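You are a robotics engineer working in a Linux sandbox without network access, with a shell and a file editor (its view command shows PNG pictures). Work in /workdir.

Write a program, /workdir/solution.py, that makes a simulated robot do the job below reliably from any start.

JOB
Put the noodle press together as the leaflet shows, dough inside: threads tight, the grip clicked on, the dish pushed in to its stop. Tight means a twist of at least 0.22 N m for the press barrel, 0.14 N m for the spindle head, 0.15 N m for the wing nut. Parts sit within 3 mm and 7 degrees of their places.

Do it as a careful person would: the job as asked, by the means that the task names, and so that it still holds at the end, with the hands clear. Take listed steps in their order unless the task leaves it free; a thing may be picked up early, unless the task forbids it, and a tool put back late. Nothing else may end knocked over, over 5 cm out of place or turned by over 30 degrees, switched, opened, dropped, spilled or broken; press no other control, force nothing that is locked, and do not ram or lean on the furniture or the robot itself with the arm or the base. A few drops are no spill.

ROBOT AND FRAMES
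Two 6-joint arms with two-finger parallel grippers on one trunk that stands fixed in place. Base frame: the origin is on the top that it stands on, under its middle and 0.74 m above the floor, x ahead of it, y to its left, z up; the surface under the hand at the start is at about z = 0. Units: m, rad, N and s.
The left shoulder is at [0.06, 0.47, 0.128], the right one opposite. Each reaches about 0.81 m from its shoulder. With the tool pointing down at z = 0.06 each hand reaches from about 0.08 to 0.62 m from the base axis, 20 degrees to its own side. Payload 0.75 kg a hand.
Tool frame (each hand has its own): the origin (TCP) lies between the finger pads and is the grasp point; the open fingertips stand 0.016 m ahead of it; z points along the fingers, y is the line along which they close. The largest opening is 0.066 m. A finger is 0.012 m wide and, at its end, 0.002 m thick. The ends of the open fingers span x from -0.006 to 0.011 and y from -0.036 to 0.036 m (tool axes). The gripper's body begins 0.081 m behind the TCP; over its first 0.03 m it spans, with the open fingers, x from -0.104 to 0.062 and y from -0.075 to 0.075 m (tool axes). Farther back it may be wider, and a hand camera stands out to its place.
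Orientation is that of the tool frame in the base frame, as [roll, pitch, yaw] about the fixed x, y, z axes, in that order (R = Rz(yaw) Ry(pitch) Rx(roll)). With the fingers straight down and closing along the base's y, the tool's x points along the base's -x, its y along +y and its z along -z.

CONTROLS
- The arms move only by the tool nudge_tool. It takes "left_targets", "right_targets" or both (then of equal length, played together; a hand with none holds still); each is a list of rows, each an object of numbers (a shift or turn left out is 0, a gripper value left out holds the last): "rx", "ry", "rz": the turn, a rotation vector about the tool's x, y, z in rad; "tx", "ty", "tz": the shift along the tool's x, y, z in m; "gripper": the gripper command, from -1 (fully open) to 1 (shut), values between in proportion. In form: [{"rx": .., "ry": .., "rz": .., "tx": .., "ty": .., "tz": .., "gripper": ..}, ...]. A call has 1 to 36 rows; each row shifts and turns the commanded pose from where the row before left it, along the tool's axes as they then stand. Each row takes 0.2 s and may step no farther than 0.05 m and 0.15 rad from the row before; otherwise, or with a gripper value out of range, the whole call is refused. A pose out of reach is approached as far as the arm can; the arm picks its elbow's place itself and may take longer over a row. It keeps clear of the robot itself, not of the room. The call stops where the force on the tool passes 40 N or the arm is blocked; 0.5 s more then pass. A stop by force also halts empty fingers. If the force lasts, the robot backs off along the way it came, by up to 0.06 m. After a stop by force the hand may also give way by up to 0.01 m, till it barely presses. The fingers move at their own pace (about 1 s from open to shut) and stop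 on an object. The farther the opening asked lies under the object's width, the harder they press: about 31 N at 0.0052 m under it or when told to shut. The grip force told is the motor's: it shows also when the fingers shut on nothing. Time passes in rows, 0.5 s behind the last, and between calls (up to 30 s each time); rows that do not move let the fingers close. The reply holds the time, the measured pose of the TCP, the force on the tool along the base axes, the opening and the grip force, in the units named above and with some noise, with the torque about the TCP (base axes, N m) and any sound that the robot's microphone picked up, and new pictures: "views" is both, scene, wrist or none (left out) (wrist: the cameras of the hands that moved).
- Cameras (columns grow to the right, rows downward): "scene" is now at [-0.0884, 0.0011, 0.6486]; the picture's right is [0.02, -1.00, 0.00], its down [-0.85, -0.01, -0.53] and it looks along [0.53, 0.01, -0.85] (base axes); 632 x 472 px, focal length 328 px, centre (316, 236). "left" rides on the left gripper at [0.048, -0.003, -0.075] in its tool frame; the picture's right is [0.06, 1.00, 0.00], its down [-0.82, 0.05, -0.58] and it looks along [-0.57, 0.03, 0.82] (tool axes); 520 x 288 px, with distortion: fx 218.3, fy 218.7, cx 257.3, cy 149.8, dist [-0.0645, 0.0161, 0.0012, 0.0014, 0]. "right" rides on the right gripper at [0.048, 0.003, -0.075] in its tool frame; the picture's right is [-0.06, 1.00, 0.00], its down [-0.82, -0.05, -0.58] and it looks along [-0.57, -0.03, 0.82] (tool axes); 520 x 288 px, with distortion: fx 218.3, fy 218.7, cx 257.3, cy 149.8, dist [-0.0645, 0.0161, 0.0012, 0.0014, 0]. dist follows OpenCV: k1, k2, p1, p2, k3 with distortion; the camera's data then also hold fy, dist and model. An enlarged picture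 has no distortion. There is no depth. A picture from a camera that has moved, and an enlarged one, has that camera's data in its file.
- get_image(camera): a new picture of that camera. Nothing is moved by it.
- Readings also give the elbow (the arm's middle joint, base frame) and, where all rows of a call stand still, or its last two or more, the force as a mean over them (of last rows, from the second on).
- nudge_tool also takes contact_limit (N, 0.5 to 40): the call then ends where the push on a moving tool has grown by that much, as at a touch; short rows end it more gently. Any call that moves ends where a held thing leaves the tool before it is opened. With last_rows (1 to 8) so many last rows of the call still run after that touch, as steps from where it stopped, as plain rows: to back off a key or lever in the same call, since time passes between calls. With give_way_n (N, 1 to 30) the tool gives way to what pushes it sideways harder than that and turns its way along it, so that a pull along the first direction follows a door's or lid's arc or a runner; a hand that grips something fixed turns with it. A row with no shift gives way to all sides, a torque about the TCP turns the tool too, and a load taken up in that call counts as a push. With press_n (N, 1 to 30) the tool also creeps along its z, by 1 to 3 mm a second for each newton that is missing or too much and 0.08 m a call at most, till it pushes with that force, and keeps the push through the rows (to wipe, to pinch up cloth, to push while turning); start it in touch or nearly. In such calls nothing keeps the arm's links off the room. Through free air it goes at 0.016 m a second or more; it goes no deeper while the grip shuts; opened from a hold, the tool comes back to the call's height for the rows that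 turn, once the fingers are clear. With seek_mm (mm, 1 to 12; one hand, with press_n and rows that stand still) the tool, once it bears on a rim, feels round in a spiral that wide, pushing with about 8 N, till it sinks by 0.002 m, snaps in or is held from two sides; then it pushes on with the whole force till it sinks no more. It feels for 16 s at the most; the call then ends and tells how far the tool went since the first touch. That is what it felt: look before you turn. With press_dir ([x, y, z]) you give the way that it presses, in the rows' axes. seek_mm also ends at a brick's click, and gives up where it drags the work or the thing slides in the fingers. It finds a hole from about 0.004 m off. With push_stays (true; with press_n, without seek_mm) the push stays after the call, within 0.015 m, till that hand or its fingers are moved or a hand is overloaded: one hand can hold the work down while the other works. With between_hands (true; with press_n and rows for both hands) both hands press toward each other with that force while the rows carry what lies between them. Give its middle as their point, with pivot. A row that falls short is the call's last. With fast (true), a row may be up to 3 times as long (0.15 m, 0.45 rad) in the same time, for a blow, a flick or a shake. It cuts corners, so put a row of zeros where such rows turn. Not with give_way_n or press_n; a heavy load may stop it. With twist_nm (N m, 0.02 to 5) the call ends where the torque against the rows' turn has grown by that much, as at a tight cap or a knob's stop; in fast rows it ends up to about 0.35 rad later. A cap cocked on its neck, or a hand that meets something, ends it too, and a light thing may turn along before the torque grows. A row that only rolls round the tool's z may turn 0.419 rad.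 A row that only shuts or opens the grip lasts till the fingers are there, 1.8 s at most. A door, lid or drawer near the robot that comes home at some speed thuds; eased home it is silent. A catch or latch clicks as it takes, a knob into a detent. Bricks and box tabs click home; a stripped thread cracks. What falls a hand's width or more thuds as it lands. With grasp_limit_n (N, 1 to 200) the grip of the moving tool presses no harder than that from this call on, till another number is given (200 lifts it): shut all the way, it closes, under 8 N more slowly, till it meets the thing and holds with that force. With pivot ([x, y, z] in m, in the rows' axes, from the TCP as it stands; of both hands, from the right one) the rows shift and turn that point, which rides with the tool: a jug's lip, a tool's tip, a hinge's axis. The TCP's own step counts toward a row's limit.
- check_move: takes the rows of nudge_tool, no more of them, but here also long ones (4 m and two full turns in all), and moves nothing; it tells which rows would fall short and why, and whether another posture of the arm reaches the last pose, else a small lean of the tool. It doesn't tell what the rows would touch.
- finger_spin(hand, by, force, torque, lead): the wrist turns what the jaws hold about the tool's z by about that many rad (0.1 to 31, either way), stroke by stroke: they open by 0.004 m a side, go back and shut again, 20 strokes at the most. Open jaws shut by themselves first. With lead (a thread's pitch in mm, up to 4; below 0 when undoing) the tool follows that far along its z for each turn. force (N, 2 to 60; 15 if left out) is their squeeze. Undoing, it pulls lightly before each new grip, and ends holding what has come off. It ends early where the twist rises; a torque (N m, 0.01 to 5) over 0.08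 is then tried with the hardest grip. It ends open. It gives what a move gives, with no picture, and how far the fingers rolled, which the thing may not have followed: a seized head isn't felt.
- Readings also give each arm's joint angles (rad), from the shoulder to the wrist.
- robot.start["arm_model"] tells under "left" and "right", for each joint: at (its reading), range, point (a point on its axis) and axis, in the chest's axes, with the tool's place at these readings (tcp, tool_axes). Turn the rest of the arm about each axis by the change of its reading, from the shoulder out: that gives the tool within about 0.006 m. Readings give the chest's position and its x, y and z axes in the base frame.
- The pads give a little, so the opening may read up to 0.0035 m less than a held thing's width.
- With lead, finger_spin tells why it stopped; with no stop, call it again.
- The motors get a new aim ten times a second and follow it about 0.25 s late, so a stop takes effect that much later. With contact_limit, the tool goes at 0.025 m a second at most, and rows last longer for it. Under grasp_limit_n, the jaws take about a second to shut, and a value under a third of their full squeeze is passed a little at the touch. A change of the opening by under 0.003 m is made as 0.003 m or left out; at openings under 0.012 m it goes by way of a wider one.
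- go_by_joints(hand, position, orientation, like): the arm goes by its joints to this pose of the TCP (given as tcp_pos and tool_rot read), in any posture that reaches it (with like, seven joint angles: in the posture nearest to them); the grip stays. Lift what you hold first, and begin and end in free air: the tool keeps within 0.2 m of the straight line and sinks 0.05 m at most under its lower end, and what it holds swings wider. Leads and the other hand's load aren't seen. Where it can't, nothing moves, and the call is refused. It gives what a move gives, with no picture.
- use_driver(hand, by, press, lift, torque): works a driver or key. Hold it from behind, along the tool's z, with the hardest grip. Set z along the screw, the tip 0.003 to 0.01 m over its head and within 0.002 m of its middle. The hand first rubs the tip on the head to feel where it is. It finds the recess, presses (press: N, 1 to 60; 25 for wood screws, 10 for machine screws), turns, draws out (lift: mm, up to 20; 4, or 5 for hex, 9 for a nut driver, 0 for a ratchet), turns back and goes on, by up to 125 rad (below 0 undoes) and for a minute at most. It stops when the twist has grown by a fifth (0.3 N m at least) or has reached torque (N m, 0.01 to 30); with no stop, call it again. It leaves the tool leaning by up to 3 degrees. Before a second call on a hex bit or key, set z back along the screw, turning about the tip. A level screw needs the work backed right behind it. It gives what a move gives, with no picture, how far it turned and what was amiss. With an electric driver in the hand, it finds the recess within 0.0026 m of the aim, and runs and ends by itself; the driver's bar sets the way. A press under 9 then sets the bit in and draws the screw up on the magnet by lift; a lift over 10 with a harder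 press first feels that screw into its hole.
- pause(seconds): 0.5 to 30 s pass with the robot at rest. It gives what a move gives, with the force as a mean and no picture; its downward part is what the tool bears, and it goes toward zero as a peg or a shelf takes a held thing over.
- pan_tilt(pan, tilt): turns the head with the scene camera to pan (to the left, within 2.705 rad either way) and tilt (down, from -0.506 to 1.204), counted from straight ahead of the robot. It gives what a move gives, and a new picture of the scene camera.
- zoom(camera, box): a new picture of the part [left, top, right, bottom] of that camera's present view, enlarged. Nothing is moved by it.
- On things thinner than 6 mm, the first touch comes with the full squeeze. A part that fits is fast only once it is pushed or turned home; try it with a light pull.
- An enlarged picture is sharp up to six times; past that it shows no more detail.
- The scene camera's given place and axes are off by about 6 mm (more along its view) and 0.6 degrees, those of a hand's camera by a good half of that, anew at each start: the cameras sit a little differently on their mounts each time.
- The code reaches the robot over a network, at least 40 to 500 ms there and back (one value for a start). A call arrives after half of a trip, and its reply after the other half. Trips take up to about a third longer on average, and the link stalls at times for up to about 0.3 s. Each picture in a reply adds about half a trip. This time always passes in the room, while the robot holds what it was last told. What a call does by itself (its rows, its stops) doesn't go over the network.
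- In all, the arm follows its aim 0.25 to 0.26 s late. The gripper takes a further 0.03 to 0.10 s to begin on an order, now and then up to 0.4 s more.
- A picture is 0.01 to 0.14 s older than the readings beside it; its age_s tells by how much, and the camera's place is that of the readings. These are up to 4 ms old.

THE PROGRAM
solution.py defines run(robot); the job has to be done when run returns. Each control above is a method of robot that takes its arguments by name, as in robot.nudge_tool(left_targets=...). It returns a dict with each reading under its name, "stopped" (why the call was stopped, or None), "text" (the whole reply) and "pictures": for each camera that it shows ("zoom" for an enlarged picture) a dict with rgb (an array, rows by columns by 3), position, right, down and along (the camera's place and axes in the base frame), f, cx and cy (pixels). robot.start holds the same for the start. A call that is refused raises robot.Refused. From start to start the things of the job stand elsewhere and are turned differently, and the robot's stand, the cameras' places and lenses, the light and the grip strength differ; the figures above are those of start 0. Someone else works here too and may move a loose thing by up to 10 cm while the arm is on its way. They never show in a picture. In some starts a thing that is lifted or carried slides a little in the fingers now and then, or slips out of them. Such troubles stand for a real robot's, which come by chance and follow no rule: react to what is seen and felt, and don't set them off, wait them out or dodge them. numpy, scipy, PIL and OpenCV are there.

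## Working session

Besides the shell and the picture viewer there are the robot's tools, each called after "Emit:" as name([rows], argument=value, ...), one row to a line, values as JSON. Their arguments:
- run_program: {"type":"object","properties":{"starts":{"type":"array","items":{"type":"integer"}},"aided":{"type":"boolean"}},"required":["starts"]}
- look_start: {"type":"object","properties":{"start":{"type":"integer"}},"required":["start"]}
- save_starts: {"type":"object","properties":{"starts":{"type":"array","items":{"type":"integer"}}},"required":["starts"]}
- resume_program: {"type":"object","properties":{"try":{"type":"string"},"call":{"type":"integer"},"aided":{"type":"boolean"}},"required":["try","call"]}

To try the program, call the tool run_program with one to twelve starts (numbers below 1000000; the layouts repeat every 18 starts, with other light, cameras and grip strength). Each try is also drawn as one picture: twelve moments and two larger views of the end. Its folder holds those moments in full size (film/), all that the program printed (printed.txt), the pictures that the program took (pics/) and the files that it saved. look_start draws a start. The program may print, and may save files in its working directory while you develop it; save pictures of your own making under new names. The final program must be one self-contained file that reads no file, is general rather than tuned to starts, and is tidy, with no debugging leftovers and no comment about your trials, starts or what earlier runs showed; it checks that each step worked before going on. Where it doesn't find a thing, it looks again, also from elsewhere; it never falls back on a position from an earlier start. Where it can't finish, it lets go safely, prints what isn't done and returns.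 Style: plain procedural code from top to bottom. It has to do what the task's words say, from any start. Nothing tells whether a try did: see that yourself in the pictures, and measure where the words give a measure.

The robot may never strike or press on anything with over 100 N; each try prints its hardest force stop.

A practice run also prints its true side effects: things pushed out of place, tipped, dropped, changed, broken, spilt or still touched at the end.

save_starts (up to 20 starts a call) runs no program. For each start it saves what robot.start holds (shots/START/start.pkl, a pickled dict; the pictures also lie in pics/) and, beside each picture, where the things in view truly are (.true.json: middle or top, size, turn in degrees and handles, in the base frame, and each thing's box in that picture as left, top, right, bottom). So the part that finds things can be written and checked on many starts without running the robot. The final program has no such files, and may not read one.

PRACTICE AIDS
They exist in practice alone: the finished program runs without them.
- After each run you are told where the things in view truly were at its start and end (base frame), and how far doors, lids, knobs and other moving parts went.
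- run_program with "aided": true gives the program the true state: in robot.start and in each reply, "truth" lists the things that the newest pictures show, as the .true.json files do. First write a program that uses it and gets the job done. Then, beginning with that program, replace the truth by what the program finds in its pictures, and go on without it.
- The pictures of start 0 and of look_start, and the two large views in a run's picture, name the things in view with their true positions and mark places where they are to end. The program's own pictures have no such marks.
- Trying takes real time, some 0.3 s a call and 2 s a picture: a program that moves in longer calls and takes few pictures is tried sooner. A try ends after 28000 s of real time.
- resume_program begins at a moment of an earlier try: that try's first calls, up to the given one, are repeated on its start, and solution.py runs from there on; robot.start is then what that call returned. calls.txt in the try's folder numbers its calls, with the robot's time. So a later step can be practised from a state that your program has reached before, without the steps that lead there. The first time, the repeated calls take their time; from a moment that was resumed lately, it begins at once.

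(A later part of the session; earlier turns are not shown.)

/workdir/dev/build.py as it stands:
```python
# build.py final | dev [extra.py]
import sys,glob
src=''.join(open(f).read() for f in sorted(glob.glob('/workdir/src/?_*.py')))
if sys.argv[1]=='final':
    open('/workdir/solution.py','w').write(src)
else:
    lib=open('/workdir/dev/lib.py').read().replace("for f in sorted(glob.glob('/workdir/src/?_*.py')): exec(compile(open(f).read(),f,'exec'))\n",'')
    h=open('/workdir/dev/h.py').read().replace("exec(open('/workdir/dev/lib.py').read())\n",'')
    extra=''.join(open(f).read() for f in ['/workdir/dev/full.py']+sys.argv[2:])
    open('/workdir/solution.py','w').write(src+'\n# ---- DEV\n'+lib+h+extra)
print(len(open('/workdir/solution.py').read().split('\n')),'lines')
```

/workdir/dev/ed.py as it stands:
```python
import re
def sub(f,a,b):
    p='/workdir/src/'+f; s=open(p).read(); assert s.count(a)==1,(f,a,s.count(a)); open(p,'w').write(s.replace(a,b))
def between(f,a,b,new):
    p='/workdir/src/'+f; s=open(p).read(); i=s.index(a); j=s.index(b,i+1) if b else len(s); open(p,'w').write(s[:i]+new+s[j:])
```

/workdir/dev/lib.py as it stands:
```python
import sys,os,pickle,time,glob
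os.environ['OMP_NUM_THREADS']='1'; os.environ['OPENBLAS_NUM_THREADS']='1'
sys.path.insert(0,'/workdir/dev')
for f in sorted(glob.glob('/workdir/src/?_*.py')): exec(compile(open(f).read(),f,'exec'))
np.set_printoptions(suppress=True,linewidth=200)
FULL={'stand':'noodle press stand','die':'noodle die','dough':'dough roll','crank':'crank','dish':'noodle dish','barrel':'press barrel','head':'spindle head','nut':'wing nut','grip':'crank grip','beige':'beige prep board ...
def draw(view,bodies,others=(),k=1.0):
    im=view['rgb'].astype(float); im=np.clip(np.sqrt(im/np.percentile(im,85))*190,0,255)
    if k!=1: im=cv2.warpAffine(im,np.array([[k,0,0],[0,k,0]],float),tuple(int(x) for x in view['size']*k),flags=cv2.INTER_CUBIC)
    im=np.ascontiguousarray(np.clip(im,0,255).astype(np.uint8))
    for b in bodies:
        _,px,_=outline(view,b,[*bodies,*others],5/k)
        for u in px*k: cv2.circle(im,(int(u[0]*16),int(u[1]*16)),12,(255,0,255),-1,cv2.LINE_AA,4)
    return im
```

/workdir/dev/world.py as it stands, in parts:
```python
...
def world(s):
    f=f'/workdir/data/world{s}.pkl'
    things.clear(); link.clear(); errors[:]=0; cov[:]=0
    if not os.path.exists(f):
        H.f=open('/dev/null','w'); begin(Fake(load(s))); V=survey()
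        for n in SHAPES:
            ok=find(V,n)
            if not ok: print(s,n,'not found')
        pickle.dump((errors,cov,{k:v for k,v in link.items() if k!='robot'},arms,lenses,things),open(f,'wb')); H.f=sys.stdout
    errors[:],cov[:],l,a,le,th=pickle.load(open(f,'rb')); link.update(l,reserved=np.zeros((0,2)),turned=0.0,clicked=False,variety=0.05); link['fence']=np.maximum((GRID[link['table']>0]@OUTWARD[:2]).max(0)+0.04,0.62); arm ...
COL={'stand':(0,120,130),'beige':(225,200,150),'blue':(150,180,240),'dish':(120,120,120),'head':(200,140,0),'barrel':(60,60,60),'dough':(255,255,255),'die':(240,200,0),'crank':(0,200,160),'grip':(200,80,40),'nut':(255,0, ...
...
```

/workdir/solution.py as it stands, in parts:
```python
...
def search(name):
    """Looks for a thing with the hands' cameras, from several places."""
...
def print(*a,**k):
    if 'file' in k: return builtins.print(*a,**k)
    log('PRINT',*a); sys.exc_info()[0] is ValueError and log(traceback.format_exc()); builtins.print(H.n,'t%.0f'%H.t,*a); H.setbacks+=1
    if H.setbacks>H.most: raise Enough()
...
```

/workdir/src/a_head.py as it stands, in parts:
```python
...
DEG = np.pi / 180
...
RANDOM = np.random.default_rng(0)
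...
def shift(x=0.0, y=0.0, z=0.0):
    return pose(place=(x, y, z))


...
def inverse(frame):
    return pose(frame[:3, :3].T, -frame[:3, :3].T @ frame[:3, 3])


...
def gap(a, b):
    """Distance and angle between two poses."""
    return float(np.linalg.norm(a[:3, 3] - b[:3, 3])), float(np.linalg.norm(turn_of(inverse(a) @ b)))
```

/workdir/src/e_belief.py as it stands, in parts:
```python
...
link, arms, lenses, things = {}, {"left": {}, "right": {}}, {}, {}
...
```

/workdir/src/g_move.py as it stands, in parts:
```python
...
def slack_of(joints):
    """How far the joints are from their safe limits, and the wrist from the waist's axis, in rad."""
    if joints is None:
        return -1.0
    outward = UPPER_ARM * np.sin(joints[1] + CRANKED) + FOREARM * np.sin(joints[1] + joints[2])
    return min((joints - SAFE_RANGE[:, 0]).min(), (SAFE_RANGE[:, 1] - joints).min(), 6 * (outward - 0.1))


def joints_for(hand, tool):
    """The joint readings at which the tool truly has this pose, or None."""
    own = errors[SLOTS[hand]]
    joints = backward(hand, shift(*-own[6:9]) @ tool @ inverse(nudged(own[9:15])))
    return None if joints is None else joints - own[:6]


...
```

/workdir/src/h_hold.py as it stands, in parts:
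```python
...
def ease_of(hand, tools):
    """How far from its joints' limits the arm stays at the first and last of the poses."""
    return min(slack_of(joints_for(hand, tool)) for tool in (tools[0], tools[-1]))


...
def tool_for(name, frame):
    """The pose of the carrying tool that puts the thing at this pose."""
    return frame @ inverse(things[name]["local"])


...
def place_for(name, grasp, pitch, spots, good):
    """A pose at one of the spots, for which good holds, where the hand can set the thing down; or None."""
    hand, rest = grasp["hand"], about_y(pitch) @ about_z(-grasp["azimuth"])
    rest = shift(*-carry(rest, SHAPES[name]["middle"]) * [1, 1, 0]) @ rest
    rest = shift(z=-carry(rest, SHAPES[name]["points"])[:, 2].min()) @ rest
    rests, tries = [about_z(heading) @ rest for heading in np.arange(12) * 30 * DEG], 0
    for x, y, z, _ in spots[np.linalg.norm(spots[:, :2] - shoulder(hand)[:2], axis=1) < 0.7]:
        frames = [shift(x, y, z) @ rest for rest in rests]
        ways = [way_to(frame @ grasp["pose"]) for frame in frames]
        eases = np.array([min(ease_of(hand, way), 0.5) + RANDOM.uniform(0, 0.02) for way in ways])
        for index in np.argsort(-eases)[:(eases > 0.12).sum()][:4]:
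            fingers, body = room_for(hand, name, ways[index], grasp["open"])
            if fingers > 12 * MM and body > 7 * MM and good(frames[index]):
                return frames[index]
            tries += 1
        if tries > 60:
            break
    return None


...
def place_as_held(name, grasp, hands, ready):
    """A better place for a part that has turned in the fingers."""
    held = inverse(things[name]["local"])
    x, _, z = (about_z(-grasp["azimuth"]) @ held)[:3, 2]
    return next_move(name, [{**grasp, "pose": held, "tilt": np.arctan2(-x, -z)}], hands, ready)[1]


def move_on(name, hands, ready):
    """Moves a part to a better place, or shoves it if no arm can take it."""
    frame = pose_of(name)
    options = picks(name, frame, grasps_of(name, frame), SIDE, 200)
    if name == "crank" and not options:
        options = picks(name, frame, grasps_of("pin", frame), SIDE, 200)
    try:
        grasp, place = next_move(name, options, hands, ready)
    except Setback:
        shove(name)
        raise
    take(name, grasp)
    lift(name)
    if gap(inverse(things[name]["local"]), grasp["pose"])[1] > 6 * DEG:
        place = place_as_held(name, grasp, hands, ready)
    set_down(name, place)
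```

```bash
cd /workdir; cat > /tmp/e2.py <<'EOF'
exec(open('/workdir/dev/ed.py').read())
sub('h_hold.py','''        eases = np.array([min(ease_of(hand, way), 0.5) + RANDOM.uniform(0, 0.02) for way in ways])
''','''        eases = np.array([min(ease_of(hand, way), slack_of(joints_for(hand, shift(z=0.03) @ way[-1])), 0.5)
                          + RANDOM.uniform(0, 0.02) for way in ways])
''')
sub('h_hold.py','''    if gap(inverse(things[name]["local"]), grasp["pose"])[1] > 6 * DEG:
        place = place_as_held(name, grasp, hands, ready)
''','''    ease = ease_of(grasp["hand"], [tool_for(name, shift(z=height) @ place) for height in (0.03, 0)])
    if ease < 0.03 or gap(inverse(things[name]["local"]), grasp["pose"])[1] > 6 * DEG:
        place = place_as_held(name, grasp, hands, ready)
''')
EOF
python /tmp/e2.py; sed -i "s/arms.update(a); lenses.update(le); things.update(th)$/arms.update({h:{'borne':0.0,**v} for h,v in a.items()}); lenses.update(le); things.update(th)/" dev/world.py; grep -c borne dev/world.py
(python dev/dry.py "range(0,9)" > /tmp/d0.txt 2>&1 &); timeout 570 python dev/dry.py "range(9,18)" 2>&1 | cut -c1-330
```

```text
1
9 crank:R+0(0.8)>(34,-25) stand:R+15(0.3)>(260,-37 +0 gap72) die:L+0(0.4) barrel:L+15(0.2) [R 0.32] dough:L+15(0.7) head:L-45(0.9) [R 0.32] crank:R+0(0.0) nut:R-90(1.3) [R 0.37] grip:R-70(0.9) dish:R+30(1.7) | 43s ['the die 21s']
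10 nut:R-90(0.1)>(39,-27 LYING) stand:L+22(0.5)>(260,-25 +0 gap15) die:L+0(0.1) barrel:L+15(0.2) [R 0.31] dough:L+15(0.8) head:L+70(0.9) [R 0.25] crank:R+0(0.0)>(12,-22) crank:R+0(0.3) nut:R-70(1.1) [R 0.30] grip:R-70(2.5) dish:R-15(1.4) | 48s ['the die 27s', 'the crank 7s']
11 stand:L-15(0.3)>(215,50 +0 gap26) die:L+30(0.7) barrel:L-70(1.5) [L 0.25] dough:L+0(0.6) head:L+70(1.3) [L 0.25] crank:R-15(0.5) nut:R+90(1.8) [L 0.44] grip:R+50(1.3) dish:R-15(1.5) | 32s ['the die 13s', 'the wing nut 6s']
12 crank:R+0(0.0)>(17,-20) stand:R+0(0.0)>(230,-12 +0 gap23) die:L+15(0.7) barrel:L+55(0.9) [L 0.30] dough:L+0(0.6) head:L+0(0.0) [R 0.31] crank:R+0(0.2) nut:R-70(3.0) [L -0.04] grip:R-90(2.2) dish:R+30(2.2) | 30s ['the die 16s']
13 die:L+0(0.0)>(12,18) stand:L+0(0.0)>(290,38 +0 gap28) die:L+0(0.0) barrel:L+0(0.0) [L 0.27] dough:L+0(0.4) head:L+55(0.9) [L 0.27] crank:R+0(0.1)>(35,-16) crank:R+30(0.7) nut:R-70(1.1) [L 0.28] grip:R-55(0.9) dish:R-15(1.6) | 38s ['the die 24s']
14 stand:R-15(0.3)>(320,-62 +0 gap23) die:L+15(0.8) barrel:L-90(1.1) [R 0.26] dough:L+30(1.1) head:L+70(0.9) [R 0.26] crank:R+0(0.1) nut:R+90(1.1) [R 0.33] grip:R-90(1.8) dish:R-15(1.4) | 44s ['the die 22s', 'the crank 9s']
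15 die:L+0(0.1)>(12,16) stand:R-22(0.6)>(305,50 +0 gap66) die:L+0(0.0) barrel:L-70(1.0) [L 0.27] dough:L+0(0.5) head:L+70(0.9) [L 0.31] crank:R+90(0.0)>(41,-18 LYING) crank:R+45(0.3)>(40,-19) crank:R+30(1.7) nut:R-55(1.3) [L 0.32] grip:R-55(0.9) dish:R-15(1.3) | 59s ['the die 42s', 'the crank 6s']
16 die:L+0(0.0) barrel:L-70(1.2) [L 0.27] dough:L+40(1.1) head:L+0(0.0) [L 0.32] crank:R+0(0.2)>(13,8) crank:L-15(0.4) nut:R+90(3.0) [L 0.20] grip:L+55(0.8) dish:R-15(1.6) | 58s ['the die 43s']
17 nut:L+90(0.1)>(21,17 LYING) stand:L+0(0.0)>(215,13 +0 gap23) die:L+0(0.3) barrel:L+70(1.1) [L 0.31] dough:L+0(0.4) head:L+0(0.0) [L 0.30] crank:R+0(0.8) nut:L+90(1.1) [R 0.11] grip:R+50(0.8) dish:R-15(1.4) | 28s ['the die 14s']
```

```bash
cd /workdir; cat src/a_head.py src/b_shape.py src/c_arm.py
```

```text
"""Assembles the noodle press with two arms, guided by 3D models fitted to the pictures."""
import functools

import cv2
import numpy as np
from scipy.spatial import ConvexHull
from scipy.spatial.transform import Rotation

cv2.setNumThreads(1)
MM = 0.001
DEG = np.pi / 180
UP = np.array([0.0, 0.0, 1.0])
RANDOM = np.random.default_rng(0)


# ---------------------------------------------------------------- poses

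def turn(vector):
    return cv2.Rodrigues(np.asarray(vector, float))[0]


def turn_of(matrix):
    return Rotation.from_matrix(matrix[:3, :3]).as_rotvec()


def pose(matrix=np.eye(3), place=(0, 0, 0)):
    out = np.zeros((4, 4))
    out[:3, :3], out[:3, 3], out[3, 3] = matrix[:3, :3], place, 1
    return out


def shift(x=0.0, y=0.0, z=0.0):
    return pose(place=(x, y, z))


def about_x(angle):
    return pose(turn([angle, 0, 0]))


def about_y(angle):
    return pose(turn([0, angle, 0]))


def about_z(angle):
    return pose(turn([0, 0, angle]))


def nudged(twist):
    """The pose for a small shift and turn, given as six numbers."""
    return pose(turn(twist[3:]), twist[:3])


def inverse(frame):
    return pose(frame[:3, :3].T, -frame[:3, :3].T @ frame[:3, 3])


def carry(frame, points):
    return np.asarray(points, float) @ frame[:3, :3].T + frame[:3, 3]


def unit(vector):
    return vector / (np.linalg.norm(vector, axis=-1, keepdims=True) + 1e-12)


def angle_between(a, b):
    return float(np.arccos(np.clip(unit(a) @ unit(b), -1, 1)))


def aligning(a, b):
    """The smallest turn that takes direction a to direction b."""
    return pose(turn(unit(np.cross(a, b)) * angle_between(a, b)))


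def yaw_of(frame):
    return float(np.arctan2(frame[1, 0], frame[0, 0]))


def wrap(angle, period=2 * np.pi):
    return (angle + period / 2) % period - period / 2


def gap(a, b):
    """Distance and angle between two poses."""
    return float(np.linalg.norm(a[:3, 3] - b[:3, 3])), float(np.linalg.norm(turn_of(inverse(a) @ b)))


# ---------------------------------------------------------------- shapes, in mm

def circle(radius, z, x=0.0, y=0.0):
    angles = np.linspace(0, 2 * np.pi, 40 if radius > 14 else 20, endpoint=False)
    radius = radius * (1.002 if radius > 14 else 1.008)
    return np.c_[x + radius * np.cos(angles), y + radius * np.sin(angles), np.full(len(angles), z)]


def lathe(*profile, x=0.0):
    return np.vstack([circle(radius, z, x) for radius, z in profile])


def box(x0, x1, y0, y1, z0, z1):
    return np.array([(x, y, z) for x in (x0, x1) for y in (y0, y1) for z in (z0, z1)], float)


def rounded(corners, z):
    """Outline round four corners (x, y, radius), counterclockwise from the +x +y one."""
    return np.array([(x + r * np.cos(a), y + r * np.sin(a), z) for k, (x, y, r) in enumerate(corners)
                     for a in (k + np.linspace(0, 1, 6)) * np.pi / 2])


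def oblong(half_x, half_y, radius, z):
    x, y = half_x - radius, half_y - radius
    return rounded([(x, y, radius), (-x, y, radius), (-x, -y, radius), (x, -y, radius)], z)


def square(half, z):
    return np.array([(half, half, z), (-half, half, z), (-half, -half, z), (half, -half, z)])


def model(solids, marks=()):
    """Edges and convex hulls of (material, points) solids; marks are (outline, facing) on flat faces."""
    edges, hulls = [], []
    for index, (material, points) in enumerate(solids):
        points = points * MM
        hull = ConvexHull(points)
        normals = hull.equations[:, :3]
        for face, neighbours in enumerate(hull.neighbors):
            for corner, other in enumerate(neighbours):
                bend = normals[face] @ normals[other]
                if other > face and bend < 0.9999:
                    a, b = np.delete(hull.simplices[face], corner)
                    edges.append([*points[a], *points[b], *normals[face], *normals[other], bend < 0.6, index])
        middle = (points.min(0) + points.max(0)) / 2
        hulls.append({"planes": np.unique(hull.equations.round(6), axis=0), "middle": middle, "points": points,
                      "radius": np.linalg.norm(points - middle, axis=1).max(), "material": material})
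    for points, facing in marks:
        for a, b in zip(points * MM, np.roll(points, 1, 0) * MM):
            edges.append([*a, *b, 0, 0, facing, 0, 0, facing, True, -1])
    points = np.vstack([hull["points"] for hull in hulls])
    middle = (points.min(0) + points.max(0)) / 2
    return {"edges": np.array(edges), "hulls": hulls, "points": points, "middle": middle,
            "radius": np.linalg.norm(points - middle, axis=1).max()}


def finger_section(x0, x1, y0, y1, z, side):
    return np.array([(x, side * y, z) for x in (x0, x1) for y in (y0, y1)])


def finger(side):
    """A finger with its pad at y = 0; only the outline of its tip is used for fitting."""
    tip, neck = finger_section(-2.2, 7.5, 0.1, 1.3, 16, side), finger_section(-10.7, 14.2, 2.1, 14.2, -15, side)
    root = finger_section(-24, 25, 4, 28, -50, side)
    shape = model([("black", np.vstack([tip, neck])), ("black", np.vstack([neck, root]))])
    shape["edges"] = shape["edges"][shape["edges"][:, [2, 5]].max(1) > 0]
    return shape


CRANK_PLAN = [(60, 1.2, 8), (-6, 5.8, 5.8), (-6, -5.8, 5.8), (60, -1.2, 8)]
WING = [(6.9, 1.9), (13.2, 4.2), (19.9, 14.1), (18.9, 21), (11, 20.9), (5.3, 11.9)]
SHAPES = {
    "stand": model([("teal", box(-55.8, 100.4, -65.6, 65.6, 0, 8.5)), ("teal", box(-32, 32, -49.9, 49.9, 35.7, 44.7)),
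                    ("teal", box(-32, 32, 40.2, 49.9, 8.5, 35.7)), ("teal", box(-32, 32, -49.9, -40.2, 8.5, 35.7)),
                    ("teal", box(-45.4, -39.4, -39.7, 39.7, 8.5, 18.1)), ("grey", lathe((24.5, 44.7), (24.5, 56)))],
                   [(circle(20.1, 56), 1)]),
    "beige": model([("beige", np.vstack([oblong(115, 140, 6, z) for z in (0, 8)]))]),
    "blue": model([("blue", np.vstack([oblong(115, 140, 6, z) for z in (0, 8)])),
                   ("wood", box(-87.5, -52.5, 45.9, 54, 8, 16)), ("wood", box(-87.5, -52.5, 80.9, 88.8, 8, 16))]),
    "leaflet": model([("grey", np.array([(x + back, y, z) for x, z in ((0, 4), (150, 264)) for y in (-210, 210)
                                         for back in (0, 1)]))]),
    "dish": model([("grey", np.vstack([oblong(60.9, 29.5, 7.7, 0), oblong(65.2, 34.2, 12, 5.7),
                                       oblong(68.2, 37.2, 15, 20)]))], [(oblong(65.4, 34.4, 12.2, 20), 1)]),
    "head": model([("brass", lathe((28.9, 6.1), (28.9, 22.4), (26.2, 24.3))), ("red", lathe((20.5, 0), (20.5, 5.2))),
                   ("brass", lathe((11, 24.3), (11, 29.5))), ("grey", lathe((5.7, 29.5), (5.7, 51.2))),
                   ("grey", lathe((11, 51.2), (11, 54.4))), ("grey", lathe((5, 54.4), (5, 66.5))),
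                   ("grey", lathe((2.95, 66.5), (2.95, 80.6), (2, 82)))], [(circle(26.3, 6.1), -1)]),
    "dough": model([("grey", lathe((18.7, 0), (20.3, 2.1), (20.3, 35.9), (18.7, 38)))]),
    "barrel": model([("grey", lathe((28.9, 0), (28.9, 21.4))), ("grey", lathe((25.1, 21.4), (25.1, 74), (24.7, 75)))],
                    [(circle(21.5, 75), 1), (circle(26.4, 0), -1)]),
    "die": model([("brass", lathe((24.1, 3.7), (24.1, 10))), ("brass", lathe((19, 0), (19, 3.7)))]),
    "crank": model([("teal", np.vstack([rounded(CRANK_PLAN, z) for z in (0, 14.6)])),
                    ("grey", lathe((3.8, 14.6), (3.8, 32.5), (2.8, 34), x=57.2))],
                   [(square(4.4, 14.6), 1), (square(4.4, 0), -1)]),
    "grip": model([("wood", lathe((10.5, 0), (10.5, 21))),
                   ("wood", lathe((10.5, 21), (11.9, 26.1), (10.9, 31.1), (6.5, 34)))], [(circle(5.3, 0), -1)]),
    "nut": model([("brass", lathe((8.4, 0), (8.4, 13)))]
                 + [("brass", np.array([(side * x, y, z) for x, z in WING for y in (-1.6, 1.6)])) for side in (1, -1)],
                 [(circle(3.2, 13), 1), (circle(4.2, 0), -1)]),
}
SQUARE = model([("grey", box(-4, 4, -4, 4, 54.4, 66.6))])
FINGERS = {side: finger(side) for side in (1, -1)}
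HAND_SOLIDS = [box(-22, 22, -77, 77, -100, -75), box(20, 64, -13, 13, -95, -68), box(-42, 15, -21, 21, -135, -100),
               box(-42, 28, -35, 35, -225, -135),
               np.array([(x, y, z) for x, z in ((-110, -96), (-120, -119), (-77, -139), (-42, -135), (-42, -105))
                         for y in (-23, 23)])]
HAND_SHAPE = model([("black", solid) for solid in HAND_SOLIDS])
FOREARM_SHAPE = model([("black", box(-28, 28, -28, 28, 0, 300))])


@functools.cache
def squashed_dough(width):
    """The dough as fingers at this opening (mm) flatten it along its y."""
    return model([("grey", SHAPES["dough"]["points"] / MM * [1, np.clip((width + 0.6) / 40.6, 0.7, 1), 1])])


# ---------------------------------------------------------------- the arms' geometry

SIDE = {"left": 1, "right": -1}
DOWN = about_y(np.pi)
UPPER_ARM, CRANKED, FOREARM, HAND = 0.3059, 0.1974, 0.3, 0.2
UPPER_BEND = (-0.059, -0.294, 0)


def shoulder(hand):
    return np.array([0.06, 0.47 * SIDE[hand], 0.128])


def links_of(hand, joints):
    """The frames of the six joints, each turning about its z, and of the tool."""
    way, flat = -SIDE[hand], about_x(-np.pi / 2)
    waist = shift(*shoulder(hand)) @ about_z(way * joints[0])
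    upper = waist @ about_y(joints[1] + CRANKED)
    elbow = upper @ shift(z=UPPER_ARM) @ about_y(joints[2] - CRANKED)
    forearm = elbow @ shift(z=FOREARM) @ about_z(way * joints[3])
    wrist = forearm @ about_y(joints[4])
    spin = wrist @ about_z(way * joints[5])
    flip = DOWN if way < 0 else np.eye(4)
    return [waist @ flip, upper @ flat, elbow @ flat, forearm @ flip, wrist @ flat, spin @ flip, spin @ shift(z=HAND)]


def forward(hand, joints):
    return links_of(hand, joints)[-1]


def backward(hand, tool):
    """Joint angles for a tool pose, with the wrist bent down; None where it is too far."""
    way = -SIDE[hand]
    x, y, z = tool[:3, 3] - HAND * tool[:3, 2] - shoulder(hand)
    span = np.sqrt(x * x + y * y + z * z)
    if not 0.05 < span < UPPER_ARM + FOREARM:
        return None
    inner = np.arccos((UPPER_ARM ** 2 + span ** 2 - FOREARM ** 2) / (2 * UPPER_ARM * span))
    elbow = np.arccos((span ** 2 - UPPER_ARM ** 2 - FOREARM ** 2) / (2 * UPPER_ARM * FOREARM))
    heading, lean = np.arctan2(y, x), np.arctan2(np.hypot(x, y), z) - inner
    m = (about_z(heading) @ about_y(lean + elbow))[:3, :3].T @ tool[:3, :3]
    return np.array([way * heading, lean - CRANKED, elbow + CRANKED, way * np.arctan2(m[1, 2], m[0, 2]),
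                     np.arccos(np.clip(m[2, 2], -1, 1)), way * np.arctan2(m[2, 1], -m[2, 0])])
```

```bash
cd /workdir; cat src/d_fit.py src/f_find.py; cut -c1-330 /tmp/d0.txt
```

```text
# ---------------------------------------------------------------- fitting models to pictures

def make_view(picture):
    axes = np.c_[picture["right"], picture["down"], picture["along"]]
    frame = pose(Rotation.from_matrix(axes).as_matrix(), picture["position"])
    tones = cv2.GaussianBlur(np.sqrt(picture["rgb"].astype(np.float32) + 6), (0, 0), 0.8)
    tones = np.dstack([tones.mean(2), tones[..., 0] - tones[..., 1], tones[..., 2] - tones[..., 1]])
    return {"pose": frame, "f": picture["f"], "centre": np.array([picture["cx"], picture["cy"]]) - 0.5,
            "rgb": picture["rgb"], "tones": tones, "size": np.array(tones.shape[1::-1]), "responses": {}}


def project(view, points):
    local = carry(inverse(view["pose"]), points)
    return view["centre"] + view["f"] * local[..., :2] / np.maximum(local[..., 2:], 1e-3)


def on_plane(view, pixels, z):
    pixels = np.asarray(pixels, float)
    rays = np.concatenate([(pixels - view["centre"]) / view["f"], np.ones_like(pixels[..., :1])], -1)
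    rays = rays @ view["pose"][:3, :3].T
    return view["pose"][:3, 3] + rays * (z - view["pose"][2, 3]) / np.minimum(rays[..., 2:], -1e-3)


def middle_of(body):
    return carry(body["pose"], body["model"]["middle"])


def hidden(eye, points, body, own=None):
    """Which points the body hides from the eye; own tells the hull that each point lies on."""
    back = inverse(body["pose"])
    eye, points = carry(back, eye), carry(back, points)
    rays = points - eye
    lengths = np.linalg.norm(rays, axis=1)
    out = np.zeros(len(points), bool)

    def passing(ball):
        reach = np.clip(rays @ (ball["middle"] - eye) / lengths ** 2, 0, 1)
        return np.linalg.norm(eye + rays * reach[:, None] - ball["middle"], axis=1) < ball["radius"]

    if not passing(body["model"]).any():
        return out
    for index, hull in enumerate(body["model"]["hulls"]):
        near = np.flatnonzero(passing(hull) & ~out & (own != index))
        if len(near):
            normals, offsets = hull["planes"][:, :3], hull["planes"][:, 3] + body.get("skin", 0.15 * MM)
            rate = rays[near] @ normals.T
            cross = -(normals @ eye + offsets) / np.where(np.abs(rate) < 1e-12, 1e-12, rate)
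            enter = np.where(rate < 0, cross, 0).max(1)
            leave = np.where(rate >= 0, cross, 1).min(1)
            out[near] = enter < np.minimum(leave, 1)
    return out


def outline(view, body, others=(), spacing=5.0):
    """Points on the body's visible edges, with their pixels and the edges' normals in the picture."""
    edges = body["model"]["edges"]
    eye = carry(inverse(body["pose"]), view["pose"][:3, 3])
    sight = eye - edges[:, :3]
    first, second = (sight * edges[:, 6:9]).sum(1) > 0, (sight * edges[:, 9:12]).sum(1) > 0
    edges = edges[(first != second) | (first & (edges[:, 12] > 0))]
    start, span = edges[:, :3], edges[:, 3:6] - edges[:, :3]
    sight = start + span / 2 - eye
    lengths = view["f"] * np.linalg.norm(np.cross(span, sight), axis=1) / (sight ** 2).sum(1)
    ends = np.cumsum(np.minimum(lengths, 2000))
    along = np.arange(spacing / 2, ends[-1:].sum(), spacing)
    index = np.searchsorted(ends, along)
    share = 1 - (ends[index] - along) / np.minimum(lengths[index], 2000)
    points = carry(body["pose"], start[index] + span[index] * share[:, None])
    pixels = project(view, points)
    keep = np.flatnonzero(((pixels > 3) & (pixels < view["size"] - 4)).all(1))
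    keep = keep[~hidden(view["pose"][:3, 3], points[keep], body, edges[index[keep], 13])]
    for other in others:
        if other is not body and len(keep):
            keep = keep[~hidden(view["pose"][:3, 3], points[keep], other)]
    points, pixels, index = points[keep], pixels[keep], index[keep]
    tangents = unit(project(view, points + 1e-4 * unit(span[index]) @ body["pose"][:3, :3].T) - pixels)
    return points, pixels, tangents[:, ::-1] * [1, -1]


def edges_across(view, pixels, normals, reach):
    """The strongest few edges on each normal: their offsets in pixels and strengths from 0 to 1."""
    steps = np.arange(-reach - 4, reach + 5, dtype=np.float32)
    lines = pixels[:, None] + steps[None, :, None] * normals[:, None]
    tangents = (normals[:, ::-1] * [1, -1])[:, None]
    profile = sum(cv2.remap(view["tones"], (lines + side * tangents).astype(np.float32), None, cv2.INTER_LINEAR,
                            borderMode=cv2.BORDER_REPLICATE) for side in (-2, 0, 2)) / 3
    slope = np.linalg.norm(profile[:, 2:] - profile[:, :-2], axis=2)
    left, mid, right = slope[:, 2:-4], slope[:, 3:-3], slope[:, 4:-2]
    sharp = mid - 0.7 * np.minimum(slope[:, :-6], slope[:, 6:])
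    strength = np.where((mid >= left) & (mid > right), sharp ** 2 / (sharp ** 2 + 0.35 ** 2), 0)
    offsets = steps[4:-4] + (left - right) / np.minimum(2 * (left - 2 * mid + right), -1e-6)
    best = np.argsort(-strength, axis=1)[:, :4]
    return np.take_along_axis(offsets, best, 1), np.take_along_axis(strength, best, 1)


def agreement(view, body, others=()):
    """The share of the body's visible edges that the picture shows, and their length in pixels."""
    _, pixels, normals = outline(view, body, others, 4.0)
    if len(pixels) < 6:
        return 0.0, 0.0
    offsets, strengths = edges_across(view, pixels, normals, 3)
    return float((strengths * np.exp(-0.5 * (offsets / 1.2) ** 2)).max(1).mean()), len(pixels) * 4.0


def displaced(bodies, twists):
    """Copies of the bodies, each shifted and turned about its middle by its six numbers (base axes)."""
    return [{**body, "pose": shift(*middle_of(body)) @ nudged(twist) @ shift(*-middle_of(body)) @ body["pose"]}
            for body, twist in zip(bodies, twists.reshape(-1, 6))]


def edge_points(view, bodies, others, spacing):
    """The bodies' edge pixels, their normals, and how the pixels move with the bodies' twists."""
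    pixels, normals, motions = [], [], []
    for index, body in enumerate(bodies):
        points, where, across = outline(view, body, [*bodies, *others], spacing)
        local = carry(inverse(view["pose"]), points)
        slopes = view["pose"][:3, :2].T - (local[:, :2] / local[:, 2:])[..., None] * view["pose"][:3, 2]
        slopes = slopes * view["f"] / local[:, 2, None, None]
        motion, levers = np.zeros((len(points), 2, 6 * len(bodies))), points - middle_of(body)
        motion[..., 6 * index:6 * index + 6] = np.dstack([slopes, np.cross(levers[:, None], slopes)])
        pixels.append(where)
        normals.append(across)
        motions.append(motion)
    return np.vstack(pixels), np.vstack(normals), np.vstack(motions)


def responses(view, cell):
    """For eight directions, how well an edge of that direction suits each cell of the picture."""
    if cell not in view["responses"]:
        tones = cv2.resize(view["tones"], None, fx=1 / cell, fy=1 / cell, interpolation=cv2.INTER_AREA)
        dx, dy = cv2.Sobel(tones, -1, 1, 0) / 4, cv2.Sobel(tones, -1, 0, 1) / 4
        xx, xy, yy = (dx * dx).sum(2), (dx * dy).sum(2), (dy * dy).sum(2)
        maps = [np.maximum((xx - yy) * np.cos(a) + 2 * xy * np.sin(a), 0) ** 2 / (xx + yy + 1e-6) / (xx + yy + 0.25)
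                for a in np.arange(8) * np.pi / 4]
        maps = np.array([cv2.GaussianBlur(cv2.dilate(np.float32(m), np.ones((3, 3))), (0, 0), 0.9) for m in maps])
        view["responses"][cell] = np.pad(maps - 0.5 * maps.mean(0), ((0, 0), (1, 1), (1, 1)))
    return view["responses"][cell]


def guesses(view, bodies, prior, others=(), count=2400):
    """Twists drawn from the prior that lay the bodies' edges best on the picture's: (score, twists), best first."""
    pixels, normals, motions = edge_points(view, bodies, others, 6.0)
    keep = RANDOM.permutation(len(pixels))[:140]
    root = np.linalg.cholesky(prior)
    pixels, normals, modes = pixels[keep], normals[keep], motions[keep] @ root
    sway = np.sqrt((modes ** 2).sum() / max(2 * len(keep), 1))
    if sway < 2.5:
        return [(0.0, np.zeros(len(prior)))]
    cell = 1 if sway < 7 else 2 if sway < 25 else 3
    maps = responses(view, cell)
    directions = np.round(np.arctan2(normals[:, 1], normals[:, 0]) / np.pi * 8).astype(int) % 8
    draws = np.vstack([np.zeros(len(prior)), 1.2 * RANDOM.standard_normal((count, len(prior)))])
    for scatter in (0.3, 0.15, 0):
        moved = (modes.reshape(-1, len(prior)) @ draws.T).reshape(len(pixels), 2, -1)
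        cells = ((pixels[..., None] + moved + 0.5) / cell + 1).astype(int)
        scores = maps[directions[:, None], cells[:, 1].clip(0, maps.shape[1] - 1),
                      cells[:, 0].clip(0, maps.shape[2] - 1)].mean(0)
        best = []
        for index in np.argsort(-scores)[:60]:
            if len(best) < 4 and all(np.abs(moved[..., index] - moved[..., k]).mean() > 2 * cell for k in best):
                best.append(index)
        if scatter:
            around = np.repeat(draws[best], count // 8, 0)
            draws = np.vstack([draws[best], around + scatter * RANDOM.standard_normal(around.shape)])
    return [(float(scores[index]), root @ draws[index]) for index in best]


def fit(view, bodies, prior, twists, others=(), reaches=(8, 5, 3)):
    """From a guess on, finds the twists that lay the bodies' edges on the picture's, and their covariance."""
    root = np.linalg.cholesky(prior)
    moved, system = np.linalg.solve(root, twists), np.eye(len(prior))
    for reach in reaches:
        pixels, normals, motions = edge_points(view, displaced(bodies, root @ moved), others, 5.0)
        if len(pixels) < 6:
            break
        rows, step = (normals[..., None] * motions).sum(1) @ root, np.zeros(len(prior))
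        offsets, strengths = edges_across(view, pixels, normals, reach)
        for width in np.geomspace(0.6 * reach, max(0.2 * reach, 0.7), 6):
            weights = strengths * np.exp(-0.5 * ((offsets - (rows @ step)[:, None]) / width) ** 2)
            total = weights.sum(1) + 1e-9
            trust = total / (total + 0.3) / (width ** 2 + 1.5)
            system = (rows.T * trust) @ rows + np.eye(len(prior))
            step = np.linalg.solve(system, rows.T @ (trust * (weights * offsets).sum(1) / total) - moved)
        moved = moved + step
    return root @ moved, root @ np.linalg.solve(system, root.T)


# ---------------------------------------------------------------- finding things

# Colours as log(red / green) and log(blue / green), taken relative to the table top's.
COLOURS = {"table": (0.01, 0.01), "grey": (0.17, 0.04), "beige": (0.27, -0.21), "wood": (0.39, -0.28),
           "brass": (0.41, -0.62), "teal": (-0.47, 0.28), "blue": (-0.29, 0.45), "red": (0.85, -0.1)}
MATERIALS = [*COLOURS, "black", "odd"]
CELL = 2 * MM
GRID = np.dstack([*np.meshgrid(np.arange(0.02, 0.73, CELL), np.arange(-0.76, 0.76, CELL), indexing="ij")])
# The ways from the table to what stands round it: ahead, to the left and to the right.
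OUTWARD = np.array([[1.0, 0, 0], [0, 1, -1], [0, 0, 0]])
# For each thing: its main colour, its width in the map (mm) and the ways that it can rest.
LYING = about_x(np.pi / 2)
LOOKS = {
    "leaflet": ("grey", 150, [np.eye(4)]),
    "beige": ("beige", 240, [np.eye(4)]),
    "blue": ("blue", 240, [np.eye(4)]),
    "stand": ("teal", 140, [np.eye(4)]),
    "dish": ("grey", 76, [np.eye(4)]),
    "head": ("brass", 56, [np.eye(4), LYING, about_x(113 * DEG)]),
    "barrel": ("grey", 62, [np.eye(4), about_x(94 * DEG), about_x(np.pi)]),
    "dough": ("grey", 44, [np.eye(4), about_x(16 * DEG), LYING]),
    "die": ("brass", 46, [np.eye(4), about_x(14 * DEG)]),
    "crank": ("teal", 44, [about_x(angle * DEG) for angle in (0, 28, -28, 90, -90)]
              + [about_y(-18 * DEG) @ about_x(np.pi)]),
    "grip": ("wood", 26, [about_x(angle * DEG) for angle in (0, 65, 87, 112, 180)]),
    "nut": ("brass", 24, [about_x(angle * DEG) for angle in (0, 131, 180)]
            + [LYING @ about_z(angle * DEG) for angle in (0, 19, -19)]),
}
ROUND = ("head", "barrel", "dough", "die", "grip")
FLAT = ("leaflet", "beige", "blue", "stand")


def logs_of(view):
    logs = np.log(cv2.GaussianBlur(view["rgb"].astype(np.float32), (0, 0), 0.8) + 4)
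    return np.dstack([logs[..., 0] - logs[..., 1], logs[..., 2] - logs[..., 1], logs[..., 1]])


def palette_of(views):
    """The materials' colours and brightness in this light; the table is the greenest third of the pictures."""
    logs = np.vstack([logs_of(view)[::3, ::3].reshape(-1, 3) for view in views])
    green = -logs[:, :2].max(1)
    table = np.median(logs[green > np.percentile(green, 65)], 0)
    palette = np.c_[list(COLOURS.values()), np.zeros(len(COLOURS))] + table
    nearest = np.linalg.norm(logs[:, None, :2] - palette[:, :2], axis=2).argmin(1)
    for board in map(MATERIALS.index, ("beige", "blue")):
        if (nearest == board).sum() > 200:
            palette[board] = np.median(logs[nearest == board], 0)
    return palette.astype(np.float32)


def materials_in(view):
    """For each pixel, the index of the material whose colour it has."""
    if "materials" not in view:
        logs, palette = logs_of(view), lenses[view["camera"]]["palette"]
        distances = np.array([np.hypot(logs[..., 0] - red, logs[..., 1] - blue) for red, blue, _ in palette])
        found, off = distances.argmin(0).astype(np.uint8), distances.min(0)
        light = logs[..., 2] - palette[found, 2]
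        table, grey, beige, blue = (found == MATERIALS.index(name) for name in ("table", "grey", "beige", "blue"))
        odd = table & (off > 0.08) | blue & (off > 0.12) | beige & ((off > 0.07) | (np.abs(light) > 0.25))
        found[odd] = MATERIALS.index("odd")
        found[(table | grey) & (light < -0.85)] = MATERIALS.index("black")
        view["materials"] = found
    return view["materials"]


def silhouette(view, bodies, without=()):
    """Where the bodies lie in the picture, less their pieces of the given materials."""
    mask = np.zeros(view["size"][::-1], np.uint8)
    for body in bodies:
        for hull in body["model"]["hulls"]:
            if hull["material"] not in without:
                corners = project(view, carry(body["pose"], hull["points"])).clip(-5000, 5000)
                cv2.fillConvexPoly(mask, cv2.convexHull(corners.round().astype(np.int32)), 1)
    return mask


def likeness(view, name):
    """1 where the picture has the thing's colour and 0.5 on other foreground, unless a known thing is there."""
    view["pose"] = camera_of(view["camera"])[0]
    worth = [1 if material == LOOKS[name][0] else 0 if material in ("table", "beige", "blue", "black") or name in FLAT
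             else 0.5 for material in MATERIALS]
    known = silhouette(view, [body_of(other) for other in things if other != name], ("beige", "blue"))
    return np.float32(worth)[materials_in(view)] * (cv2.dilate(known, np.ones((7, 7))) == 0)


def from_above(views, masks, height):
    """The pictures' masks drawn into one map of the plane at this height."""
    points = np.dstack([GRID, np.full(GRID.shape[:2], height)])
    return np.max([cv2.remap(mask.astype(np.float32), project(view, points).astype(np.float32), None, cv2.INTER_LINEAR)
                   for view, mask in zip(views, masks)], 0)


def likely_spots(views, name):
    """The places on the table that look most like the thing, best first."""
    height = 0 if name in FLAT else 15 * MM
    mask = from_above(views, [likeness(view, name) for view in views], height) * link["table"]
    if name == "leaflet":
        strips = cv2.blur(mask, (210, 12), borderType=cv2.BORDER_CONSTANT)
        row = np.argmax(strips.max(1) > 0.5)
        return [np.r_[GRID[row, np.argmax(strips[min(row + 6, len(mask) - 1)])] + [SHAPES[name]["middle"][0], 0], 0]]
    size, spots = round(LOOKS[name][1] * MM / CELL), []
    density = cv2.blur(cv2.blur(mask, (size, size)), (size // 2, size // 2))
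    while len(spots) < 4 and density.max() > 0.1:
        row, column = np.unravel_index(density.argmax(), density.shape)
        spots.append(np.r_[GRID[row, column], height])
        cv2.circle(density, (int(column), int(row)), size, 0, -1)
    return spots


def floor_under(points):
    """The height of the table, a board, its bars or the stand's plate under each point."""
    heights = np.zeros(len(points))
    for name, count in (("beige", 1), ("blue", 3), ("stand", 1)):
        if name in things and not carrier_of(name):
            local = carry(inverse(pose_of(name)), points)[:, :2]
            for hull in SHAPES[name]["hulls"][:count]:
                low, high = hull["points"].min(0), hull["points"].max(0)
                heights = np.maximum(heights, ((local > low[:2]) & (local < high[:2])).all(1) * high[2])
    return heights


def resting(name, frame):
    """The pose lowered or raised till the thing rests on what lies under it."""
    if name in FLAT:
        return shift(*frame[:2, 3]) @ about_z(yaw_of(frame))
    points = carry(frame, SHAPES[name]["points"])
    return shift(z=(floor_under(points) - points[:, 2]).max()) @ frame


def colour_match(view, body):
    """How well the thing's colour fills the body's silhouette and ends at its outline."""
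    like, inside = likeness(view, body["name"]), silhouette(view, [body])
    around = cv2.dilate(inside, np.ones((25, 25))) > inside
    return like[inside > 0].sum() / max(inside.sum(), 1) - like[around].sum() / max(around.sum(), 1)


def rest_spread(name, frame):
    """How closely a resting pose is known (mm, degrees): loosely where the thing may lean on an edge."""
    if name in FLAT:
        return [6, 6, 0.3], [0.15, 0.15, 6]
    points = carry(frame, SHAPES[name]["points"])
    points = np.vstack([points.mean(0) + (points - points.mean(0)) * share for share in (0.4, 0.7, 1.1)])
    return ([4, 4, 3], [7, 7, 8]) if np.ptp(floor_under(points)) > MM else ([4, 4, 0.7], [1.5, 1.5, 8])


def best_rest(view, name, place):
    """The resting pose near the place that suits the picture best, and its merit."""
    shape, others = SHAPES[name], [body for body in occluders(view) if body["name"] not in (name, "beige", "blue")]
    core = np.average([hull["middle"] for hull in shape["hulls"]], 0, [hull["radius"] ** 3 for hull in shape["hulls"]])
    wander = np.diag(spread([np.clip(shape["radius"] / MM / 5, 5, 14)] * 2 + [0.1], [0.1, 0.1, 3]) ** 2)
    found = []
    for rest in LOOKS[name][2]:
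        tried, odds = [], -0.2 * (rest[2, 2] < -0.9 or name == "dough" and rest[2, 2] < 0.5)
        headings = np.arange(0, 180 if name in ("beige", "dish") else 360, 6 if name in FLAT else 10)
        if name == "leaflet":
            headings = np.arange(-21, 22, 3)
        if name in ROUND and abs(rest[2, 2]) > 0.99:
            headings = [0]
        for heading in headings:
            frame = resting(name, shift(*place) @ about_z(heading * DEG) @ rest @ shift(*-core))
            if name != "leaflet":
                now = carry(frame, core)
                frame = resting(name, shift(*on_plane(view, project(view, place), now[2]) - now) @ frame)
            body = {"name": name, "model": shape, "pose": frame}
            score, twist = guesses(view, [body], wander, count=560)[0]
            tried.append((score, odds, displaced([body], twist)[0]))
        found += sorted(tried, key=lambda item: -item[0])[:4]
    results = []
    for _, odds, body in found:
        body.update(pose=resting(name, body["pose"]), slopes=0)
        prior = expectation(view, [body])[1] + np.diag(spread(*rest_spread(name, body["pose"])) ** 2)
        body = displaced([body], fit(view, [body], prior, np.zeros(6), others, (10, 8, 5, 3))[0])[0]
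        results.append((agreement(view, body, others)[0] + 0.5 * colour_match(view, body) + odds, body["pose"]))
    return max(results, key=lambda result: result[0])


def find(views, name):
    """Searches the views for the thing, enlarges the likely spots and takes the best fit into the belief."""
    things.pop(name, None)
    results = []
    for place in likely_spots(views, name):
        reach = SHAPES[name]["radius"] + 20 * MM
        view = snapshot(views[0]["camera"], place + reach * np.vstack([np.eye(3), -np.eye(3)]))
        results.append((*best_rest(view, name, place), view))
        if results[-1][0] > 0.92:
            break
    merit, frame, view = max(results, key=lambda result: result[0], default=(0, None, None))
    if merit < 0.8:
        return False
    believe(name, resting(name, frame) if name in FLAT else frame, None, *rest_spread(name, frame))
    return name == "leaflet" or name in observe(view, [body_of(name)])


def survey():
    """Pictures of the two halves of the table; the first ones also tell where the table and the napkin are."""
    views = [snapshot("scene", [[0.1, -0.02 * side, 0], [0.7, -0.02 * side, 0], [0.3, 0.62 * side, 0]])
             for side in (1, -1)]
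    if "table" not in link:
        lenses["scene"]["palette"] = palette_of(views)
        top, red = [np.uint8(from_above(views, [materials_in(view) == MATERIALS.index(material) for view in views],
                                        15 * MM) > 0.5) for material in ("table", "red")]
        top = cv2.fillConvexPoly(0 * top, cv2.convexHull(cv2.findNonZero(cv2.erode(top, np.ones((9, 9))))), 1)
        _, patches, sizes, _ = cv2.connectedComponentsWithStats(cv2.dilate(red, np.ones((13, 13))))
        cloth = (patches > 0) & (sizes[patches, cv2.CC_STAT_AREA] > 2000)
        link["table"] = top * ~cloth * (np.linalg.norm(GRID, axis=2) > 0.08)
        folds = GRID[::4, ::4][cv2.erode(np.uint8(cloth), np.ones((17, 17)))[::4, ::4] > 0]
        link["cloth"] = np.c_[folds, np.full(len(folds), 0.025)]
        link["fence"] = np.maximum((GRID[top > 0] @ OUTWARD[:2]).max(0) + 0.04, link["fence"])
    return views
0 stand:R+15(0.3)>(275,-37 +0 gap58) die:L-15(0.2) barrel:L-15(0.2) [R 0.34] dough:L-15(0.8) head:L+70(1.1) [R 0.34] crank:R+0(0.1) nut:R+70(1.8) [R 0.34] grip:R+110(2.1) dish:R-15(1.6) | 53s ['the die 31s', 'the crank 8s']
1 grip:R-90(0.1)>(30,-24 LYING) stand:R+15(0.3)>(260,-25 +0 gap21) die:L+0(0.0) barrel:L-70(1.1) [R 0.27] dough:L+15(0.8) head:L-15(0.2) [R 0.27] crank:L-15(0.3) nut:R-90(2.9) [R 0.30] grip:R-55(0.9) dish:R-15(1.5) | 45s ['the die 29s']
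2 stand:L-15(0.3)>(290,38 +0 gap28) die:L-15(0.2) barrel:L-70(1.6) [L 0.34] dough:L+0(0.4) head:L+0(0.0) [L 0.33] crank:L+0(0.4) nut:R+90(1.2) [L 0.07] grip:L+70(1.2) dish:R-15(1.2) | 38s ['the die 13s', 'the crank 10s']
3 stand:R+0(0.0)>(245,-25 +0 gap20) die:L+15(0.5) barrel:L+0(0.1) [R 0.25] dough:L+15(0.8) head:L+50(0.9) [R 0.30] crank:R+0(0.2)>(54,-53) crank:R+0(0.1) nut:R+90(1.1) [R 0.35] grip:R-70(1.0) dish:R+30(2.0) | 43s ['the die 26s']
4 stand:R+0(0.0)>(260,-62 +0 gap16) die:R+15(0.2) barrel:L-70(1.0) [R 0.27] dough:L+30(1.1) head:L-90(1.1) [R 0.27] crank:R+30(0.9) nut:R-70(2.9) [R 0.42] grip:R-70(1.4) dish:R-15(1.4) | 32s ['the die 16s']
5 stand:R-15(0.3)>(230,-12 +0 gap17) die:L+30(0.7) barrel:L+70(1.1) [L 0.27] dough:L+0(0.6) head:L-70(1.0) [L 0.27] crank:R+110(0.2)>(58,-47 LYING) crank:R-55(1.4)>(55,-47) crank:R+0(0.2) nut:R-70(2.7) [R 0.30] grip:R-50(0.8) dish:R+30(1.5) | 29s ['the die 11s']
6 stand:L+0(0.3)>(320,63 +0 gap47) die:L+0(0.3) barrel:L+0(0.0) [L 0.26] dough:L+0(0.4) head:L-70(0.9) [L 0.31] crank:R-55(3.4)>(39,-19) crank:R-30(0.7) nut:R+90(3.5) [L 0.34] grip:R-90(3.5) dish:R-15(1.0) | 54s ['the die 38s']
7 stand:L-15(0.3)>(200,0 -20 gap27) die:L+0(0.0) barrel:L-90(1.3) [R 0.30] dough:L+0(0.4) head:L+0(0.0) [L 0.28] crank:R+0(0.3) nut:R+90(1.2) [R 0.28] grip:R+90(1.6) dish:R-15(1.3) | 41s ['the die 26s']
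8 stand:L+0(0.1)>(200,88 +0 gap21) die:L+0(0.0) barrel:L-45(1.2) [L 0.27] dough:L+0(0.4) head:L+55(0.9) [L 0.27] crank:R+30(1.7) nut:R-70(1.0) [L 0.50] grip:R-70(0.9) dish:R-15(1.7) | 27s ['the die 11s']
```

```bash
cd /workdir; python dev/build.py final; awk 'length>120' solution.py | wc -l; python - <<'EOF'
import ast,re
s=open('/workdir/solution.py').read(); t=ast.parse(s)
names=[n.name for n in t.body if isinstance(n,(ast.FunctionDef,ast.ClassDef))]
for n in t.body:
    if isinstance(n,ast.Assign):
        for x in ast.walk(n.targets[0]):
            if isinstance(x,ast.Name): names.append(x.id)
print([n for n in names if len(re.findall(r'\b'+n+r'\b',s))<2])
print([l for l in s.split('\n') if re.search(r'truth|open\(|pickle|trial|start 0|DEV',l)])
EOF
cp solution.py old/final049.py; cp -r src old/src10
```

```text
2310 lines
0
['run']
[]
```

Emit:
run_program(starts=[65,68])

```text
start 65: the program ran to its end; ended at 996 s after 538 calls; force stops 0; side effects: none; picture: runs/049_start65/film.png
truly, at the start (base frame, m): noodle press stand middle [0.373, 0.023, 0.028], turned 85.0 degrees; noodle die middle [0.211, 0.482, 0.005], turned -52.0 degrees; dough roll middle [0.216, 0.165, 0.023], turned 97.0 degrees; crank middle [0.426, -0.227, 0.025], turned -53.0 degrees; noodle dish middle [0.256, -0.327, 0.018], turned 155.0 degrees; press barrel middle [0.334, 0.327, 0.036], turned -90.0 degrees; spindle head middle [0.329, 0.262, 0.037], turned -126.0 degrees; wing nut middle [0.177, -0.077, 0.009], turned 139.0 degrees; crank grip middle [0.338, -0.069, 0.011], turned 172.0 degrees; beige prep board middle [0.318, 0.296, 0.004], turned -111.0 degrees; blue prep board middle [0.363, -0.244, 0.008], turned -90.0 degrees; noodle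 press leaflet middle [0.593, 0.025, 0.133], turned -90.0 degrees
truly, at the end (base frame, m): noodle press stand middle [0.217, 0.048, 0.028], turned 86.0 degrees; crank middle [0.207, 0.075, 0.174], turned 64.0 degrees; noodle dish middle [0.219, 0.048, 0.018], turned 86.0 degrees; press barrel middle [0.195, 0.05, 0.082], turned -168.0 degrees; spindle head middle [0.195, 0.05, 0.143], turned 155.0 degrees; wing nut middle [0.195, 0.05, 0.182], turned -177.0 degrees; crank grip middle [0.22, 0.101, 0.189], turned -37.0 degrees; napkin middle [0.344, 0.603, 0.019], its own corners [[0.339, 0.617, 0.001], [0.279, 0.532, 0.001], [0.434, 0.566, 0.001], [0.398, 0.73, -0.017]], 23% lying open; beige prep board middle [0.318, 0.296, 0.004], turned -111.0 degrees; blue prep board middle [0.363, -0.244, 0.008], turned -90.0 degrees
The noodle press is put together.

start 68: the program ran to its end; ended at 1026 s after 548 calls; force stops 0; side effects: none; picture: runs/049_start68/film.png
truly, at the start (base frame, m): noodle press stand middle [0.375, -0.035, 0.028], turned -106.0 degrees; noodle die middle [0.163, 0.118, 0.005], turned 33.0 degrees; dough roll middle [0.316, 0.33, 0.027], turned 72.0 degrees; crank middle [0.324, -0.22, 0.022], turned 110.0 degrees; noodle dish middle [0.422, -0.438, 0.018], turned 79.0 degrees; press barrel middle [0.298, 0.152, 0.036], turned 19.0 degrees; spindle head middle [0.397, 0.205, 0.037], turned 175.0 degrees; wing nut middle [0.192, -0.002, 0.009], turned -67.0 degrees; crank grip middle [0.187, -0.2, 0.011], turned 156.0 degrees; beige prep board middle [0.346, 0.21, 0.004], turned -90.0 degrees; blue prep board middle [0.35, -0.384, 0.008], turned -83.0 degrees; noodle press leaflet middle [0.593, -0.075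, 0.133], turned -90.0 degrees; napkin middle [0.344, 0.503, 0.019], its own corners [[0.339, 0.517, 0.001], [0.279, 0.432, 0.001], [0.434, 0.466, 0.001], [0.398, 0.63, -0.017]], 23% lying open
truly, at the end (base frame, m): noodle press stand middle [0.289, -0.068, 0.028], turned -104.0 degrees; dough roll middle [0.31, -0.073, 0.081], turned -27.0 degrees; crank middle [0.338, -0.081, 0.174], turned -15.0 degrees; noodle dish middle [0.288, -0.068, 0.018], turned 76.0 degrees; press barrel middle [0.311, -0.074, 0.082], turned 57.0 degrees; spindle head middle [0.311, -0.074, 0.143], turned 76.0 degrees; wing nut middle [0.311, -0.074, 0.183], turned -40.0 degrees; crank grip middle [0.366, -0.088, 0.189], turned -142.0 degrees; napkin middle [0.344, 0.503, 0.019], its own corners [[0.339, 0.517, 0.001], [0.279, 0.432, 0.001], [0.434, 0.466, 0.001], [0.398, 0.63, -0.017]], 23% lying open; blue prep board middle [0.35, -0.384, 0.008], turned -83.0 degrees; beige prep board middle [0.346, 0.21, 0.004], turned -90.0 degrees
the die: the stand is not where it was
The noodle press is put together.
```

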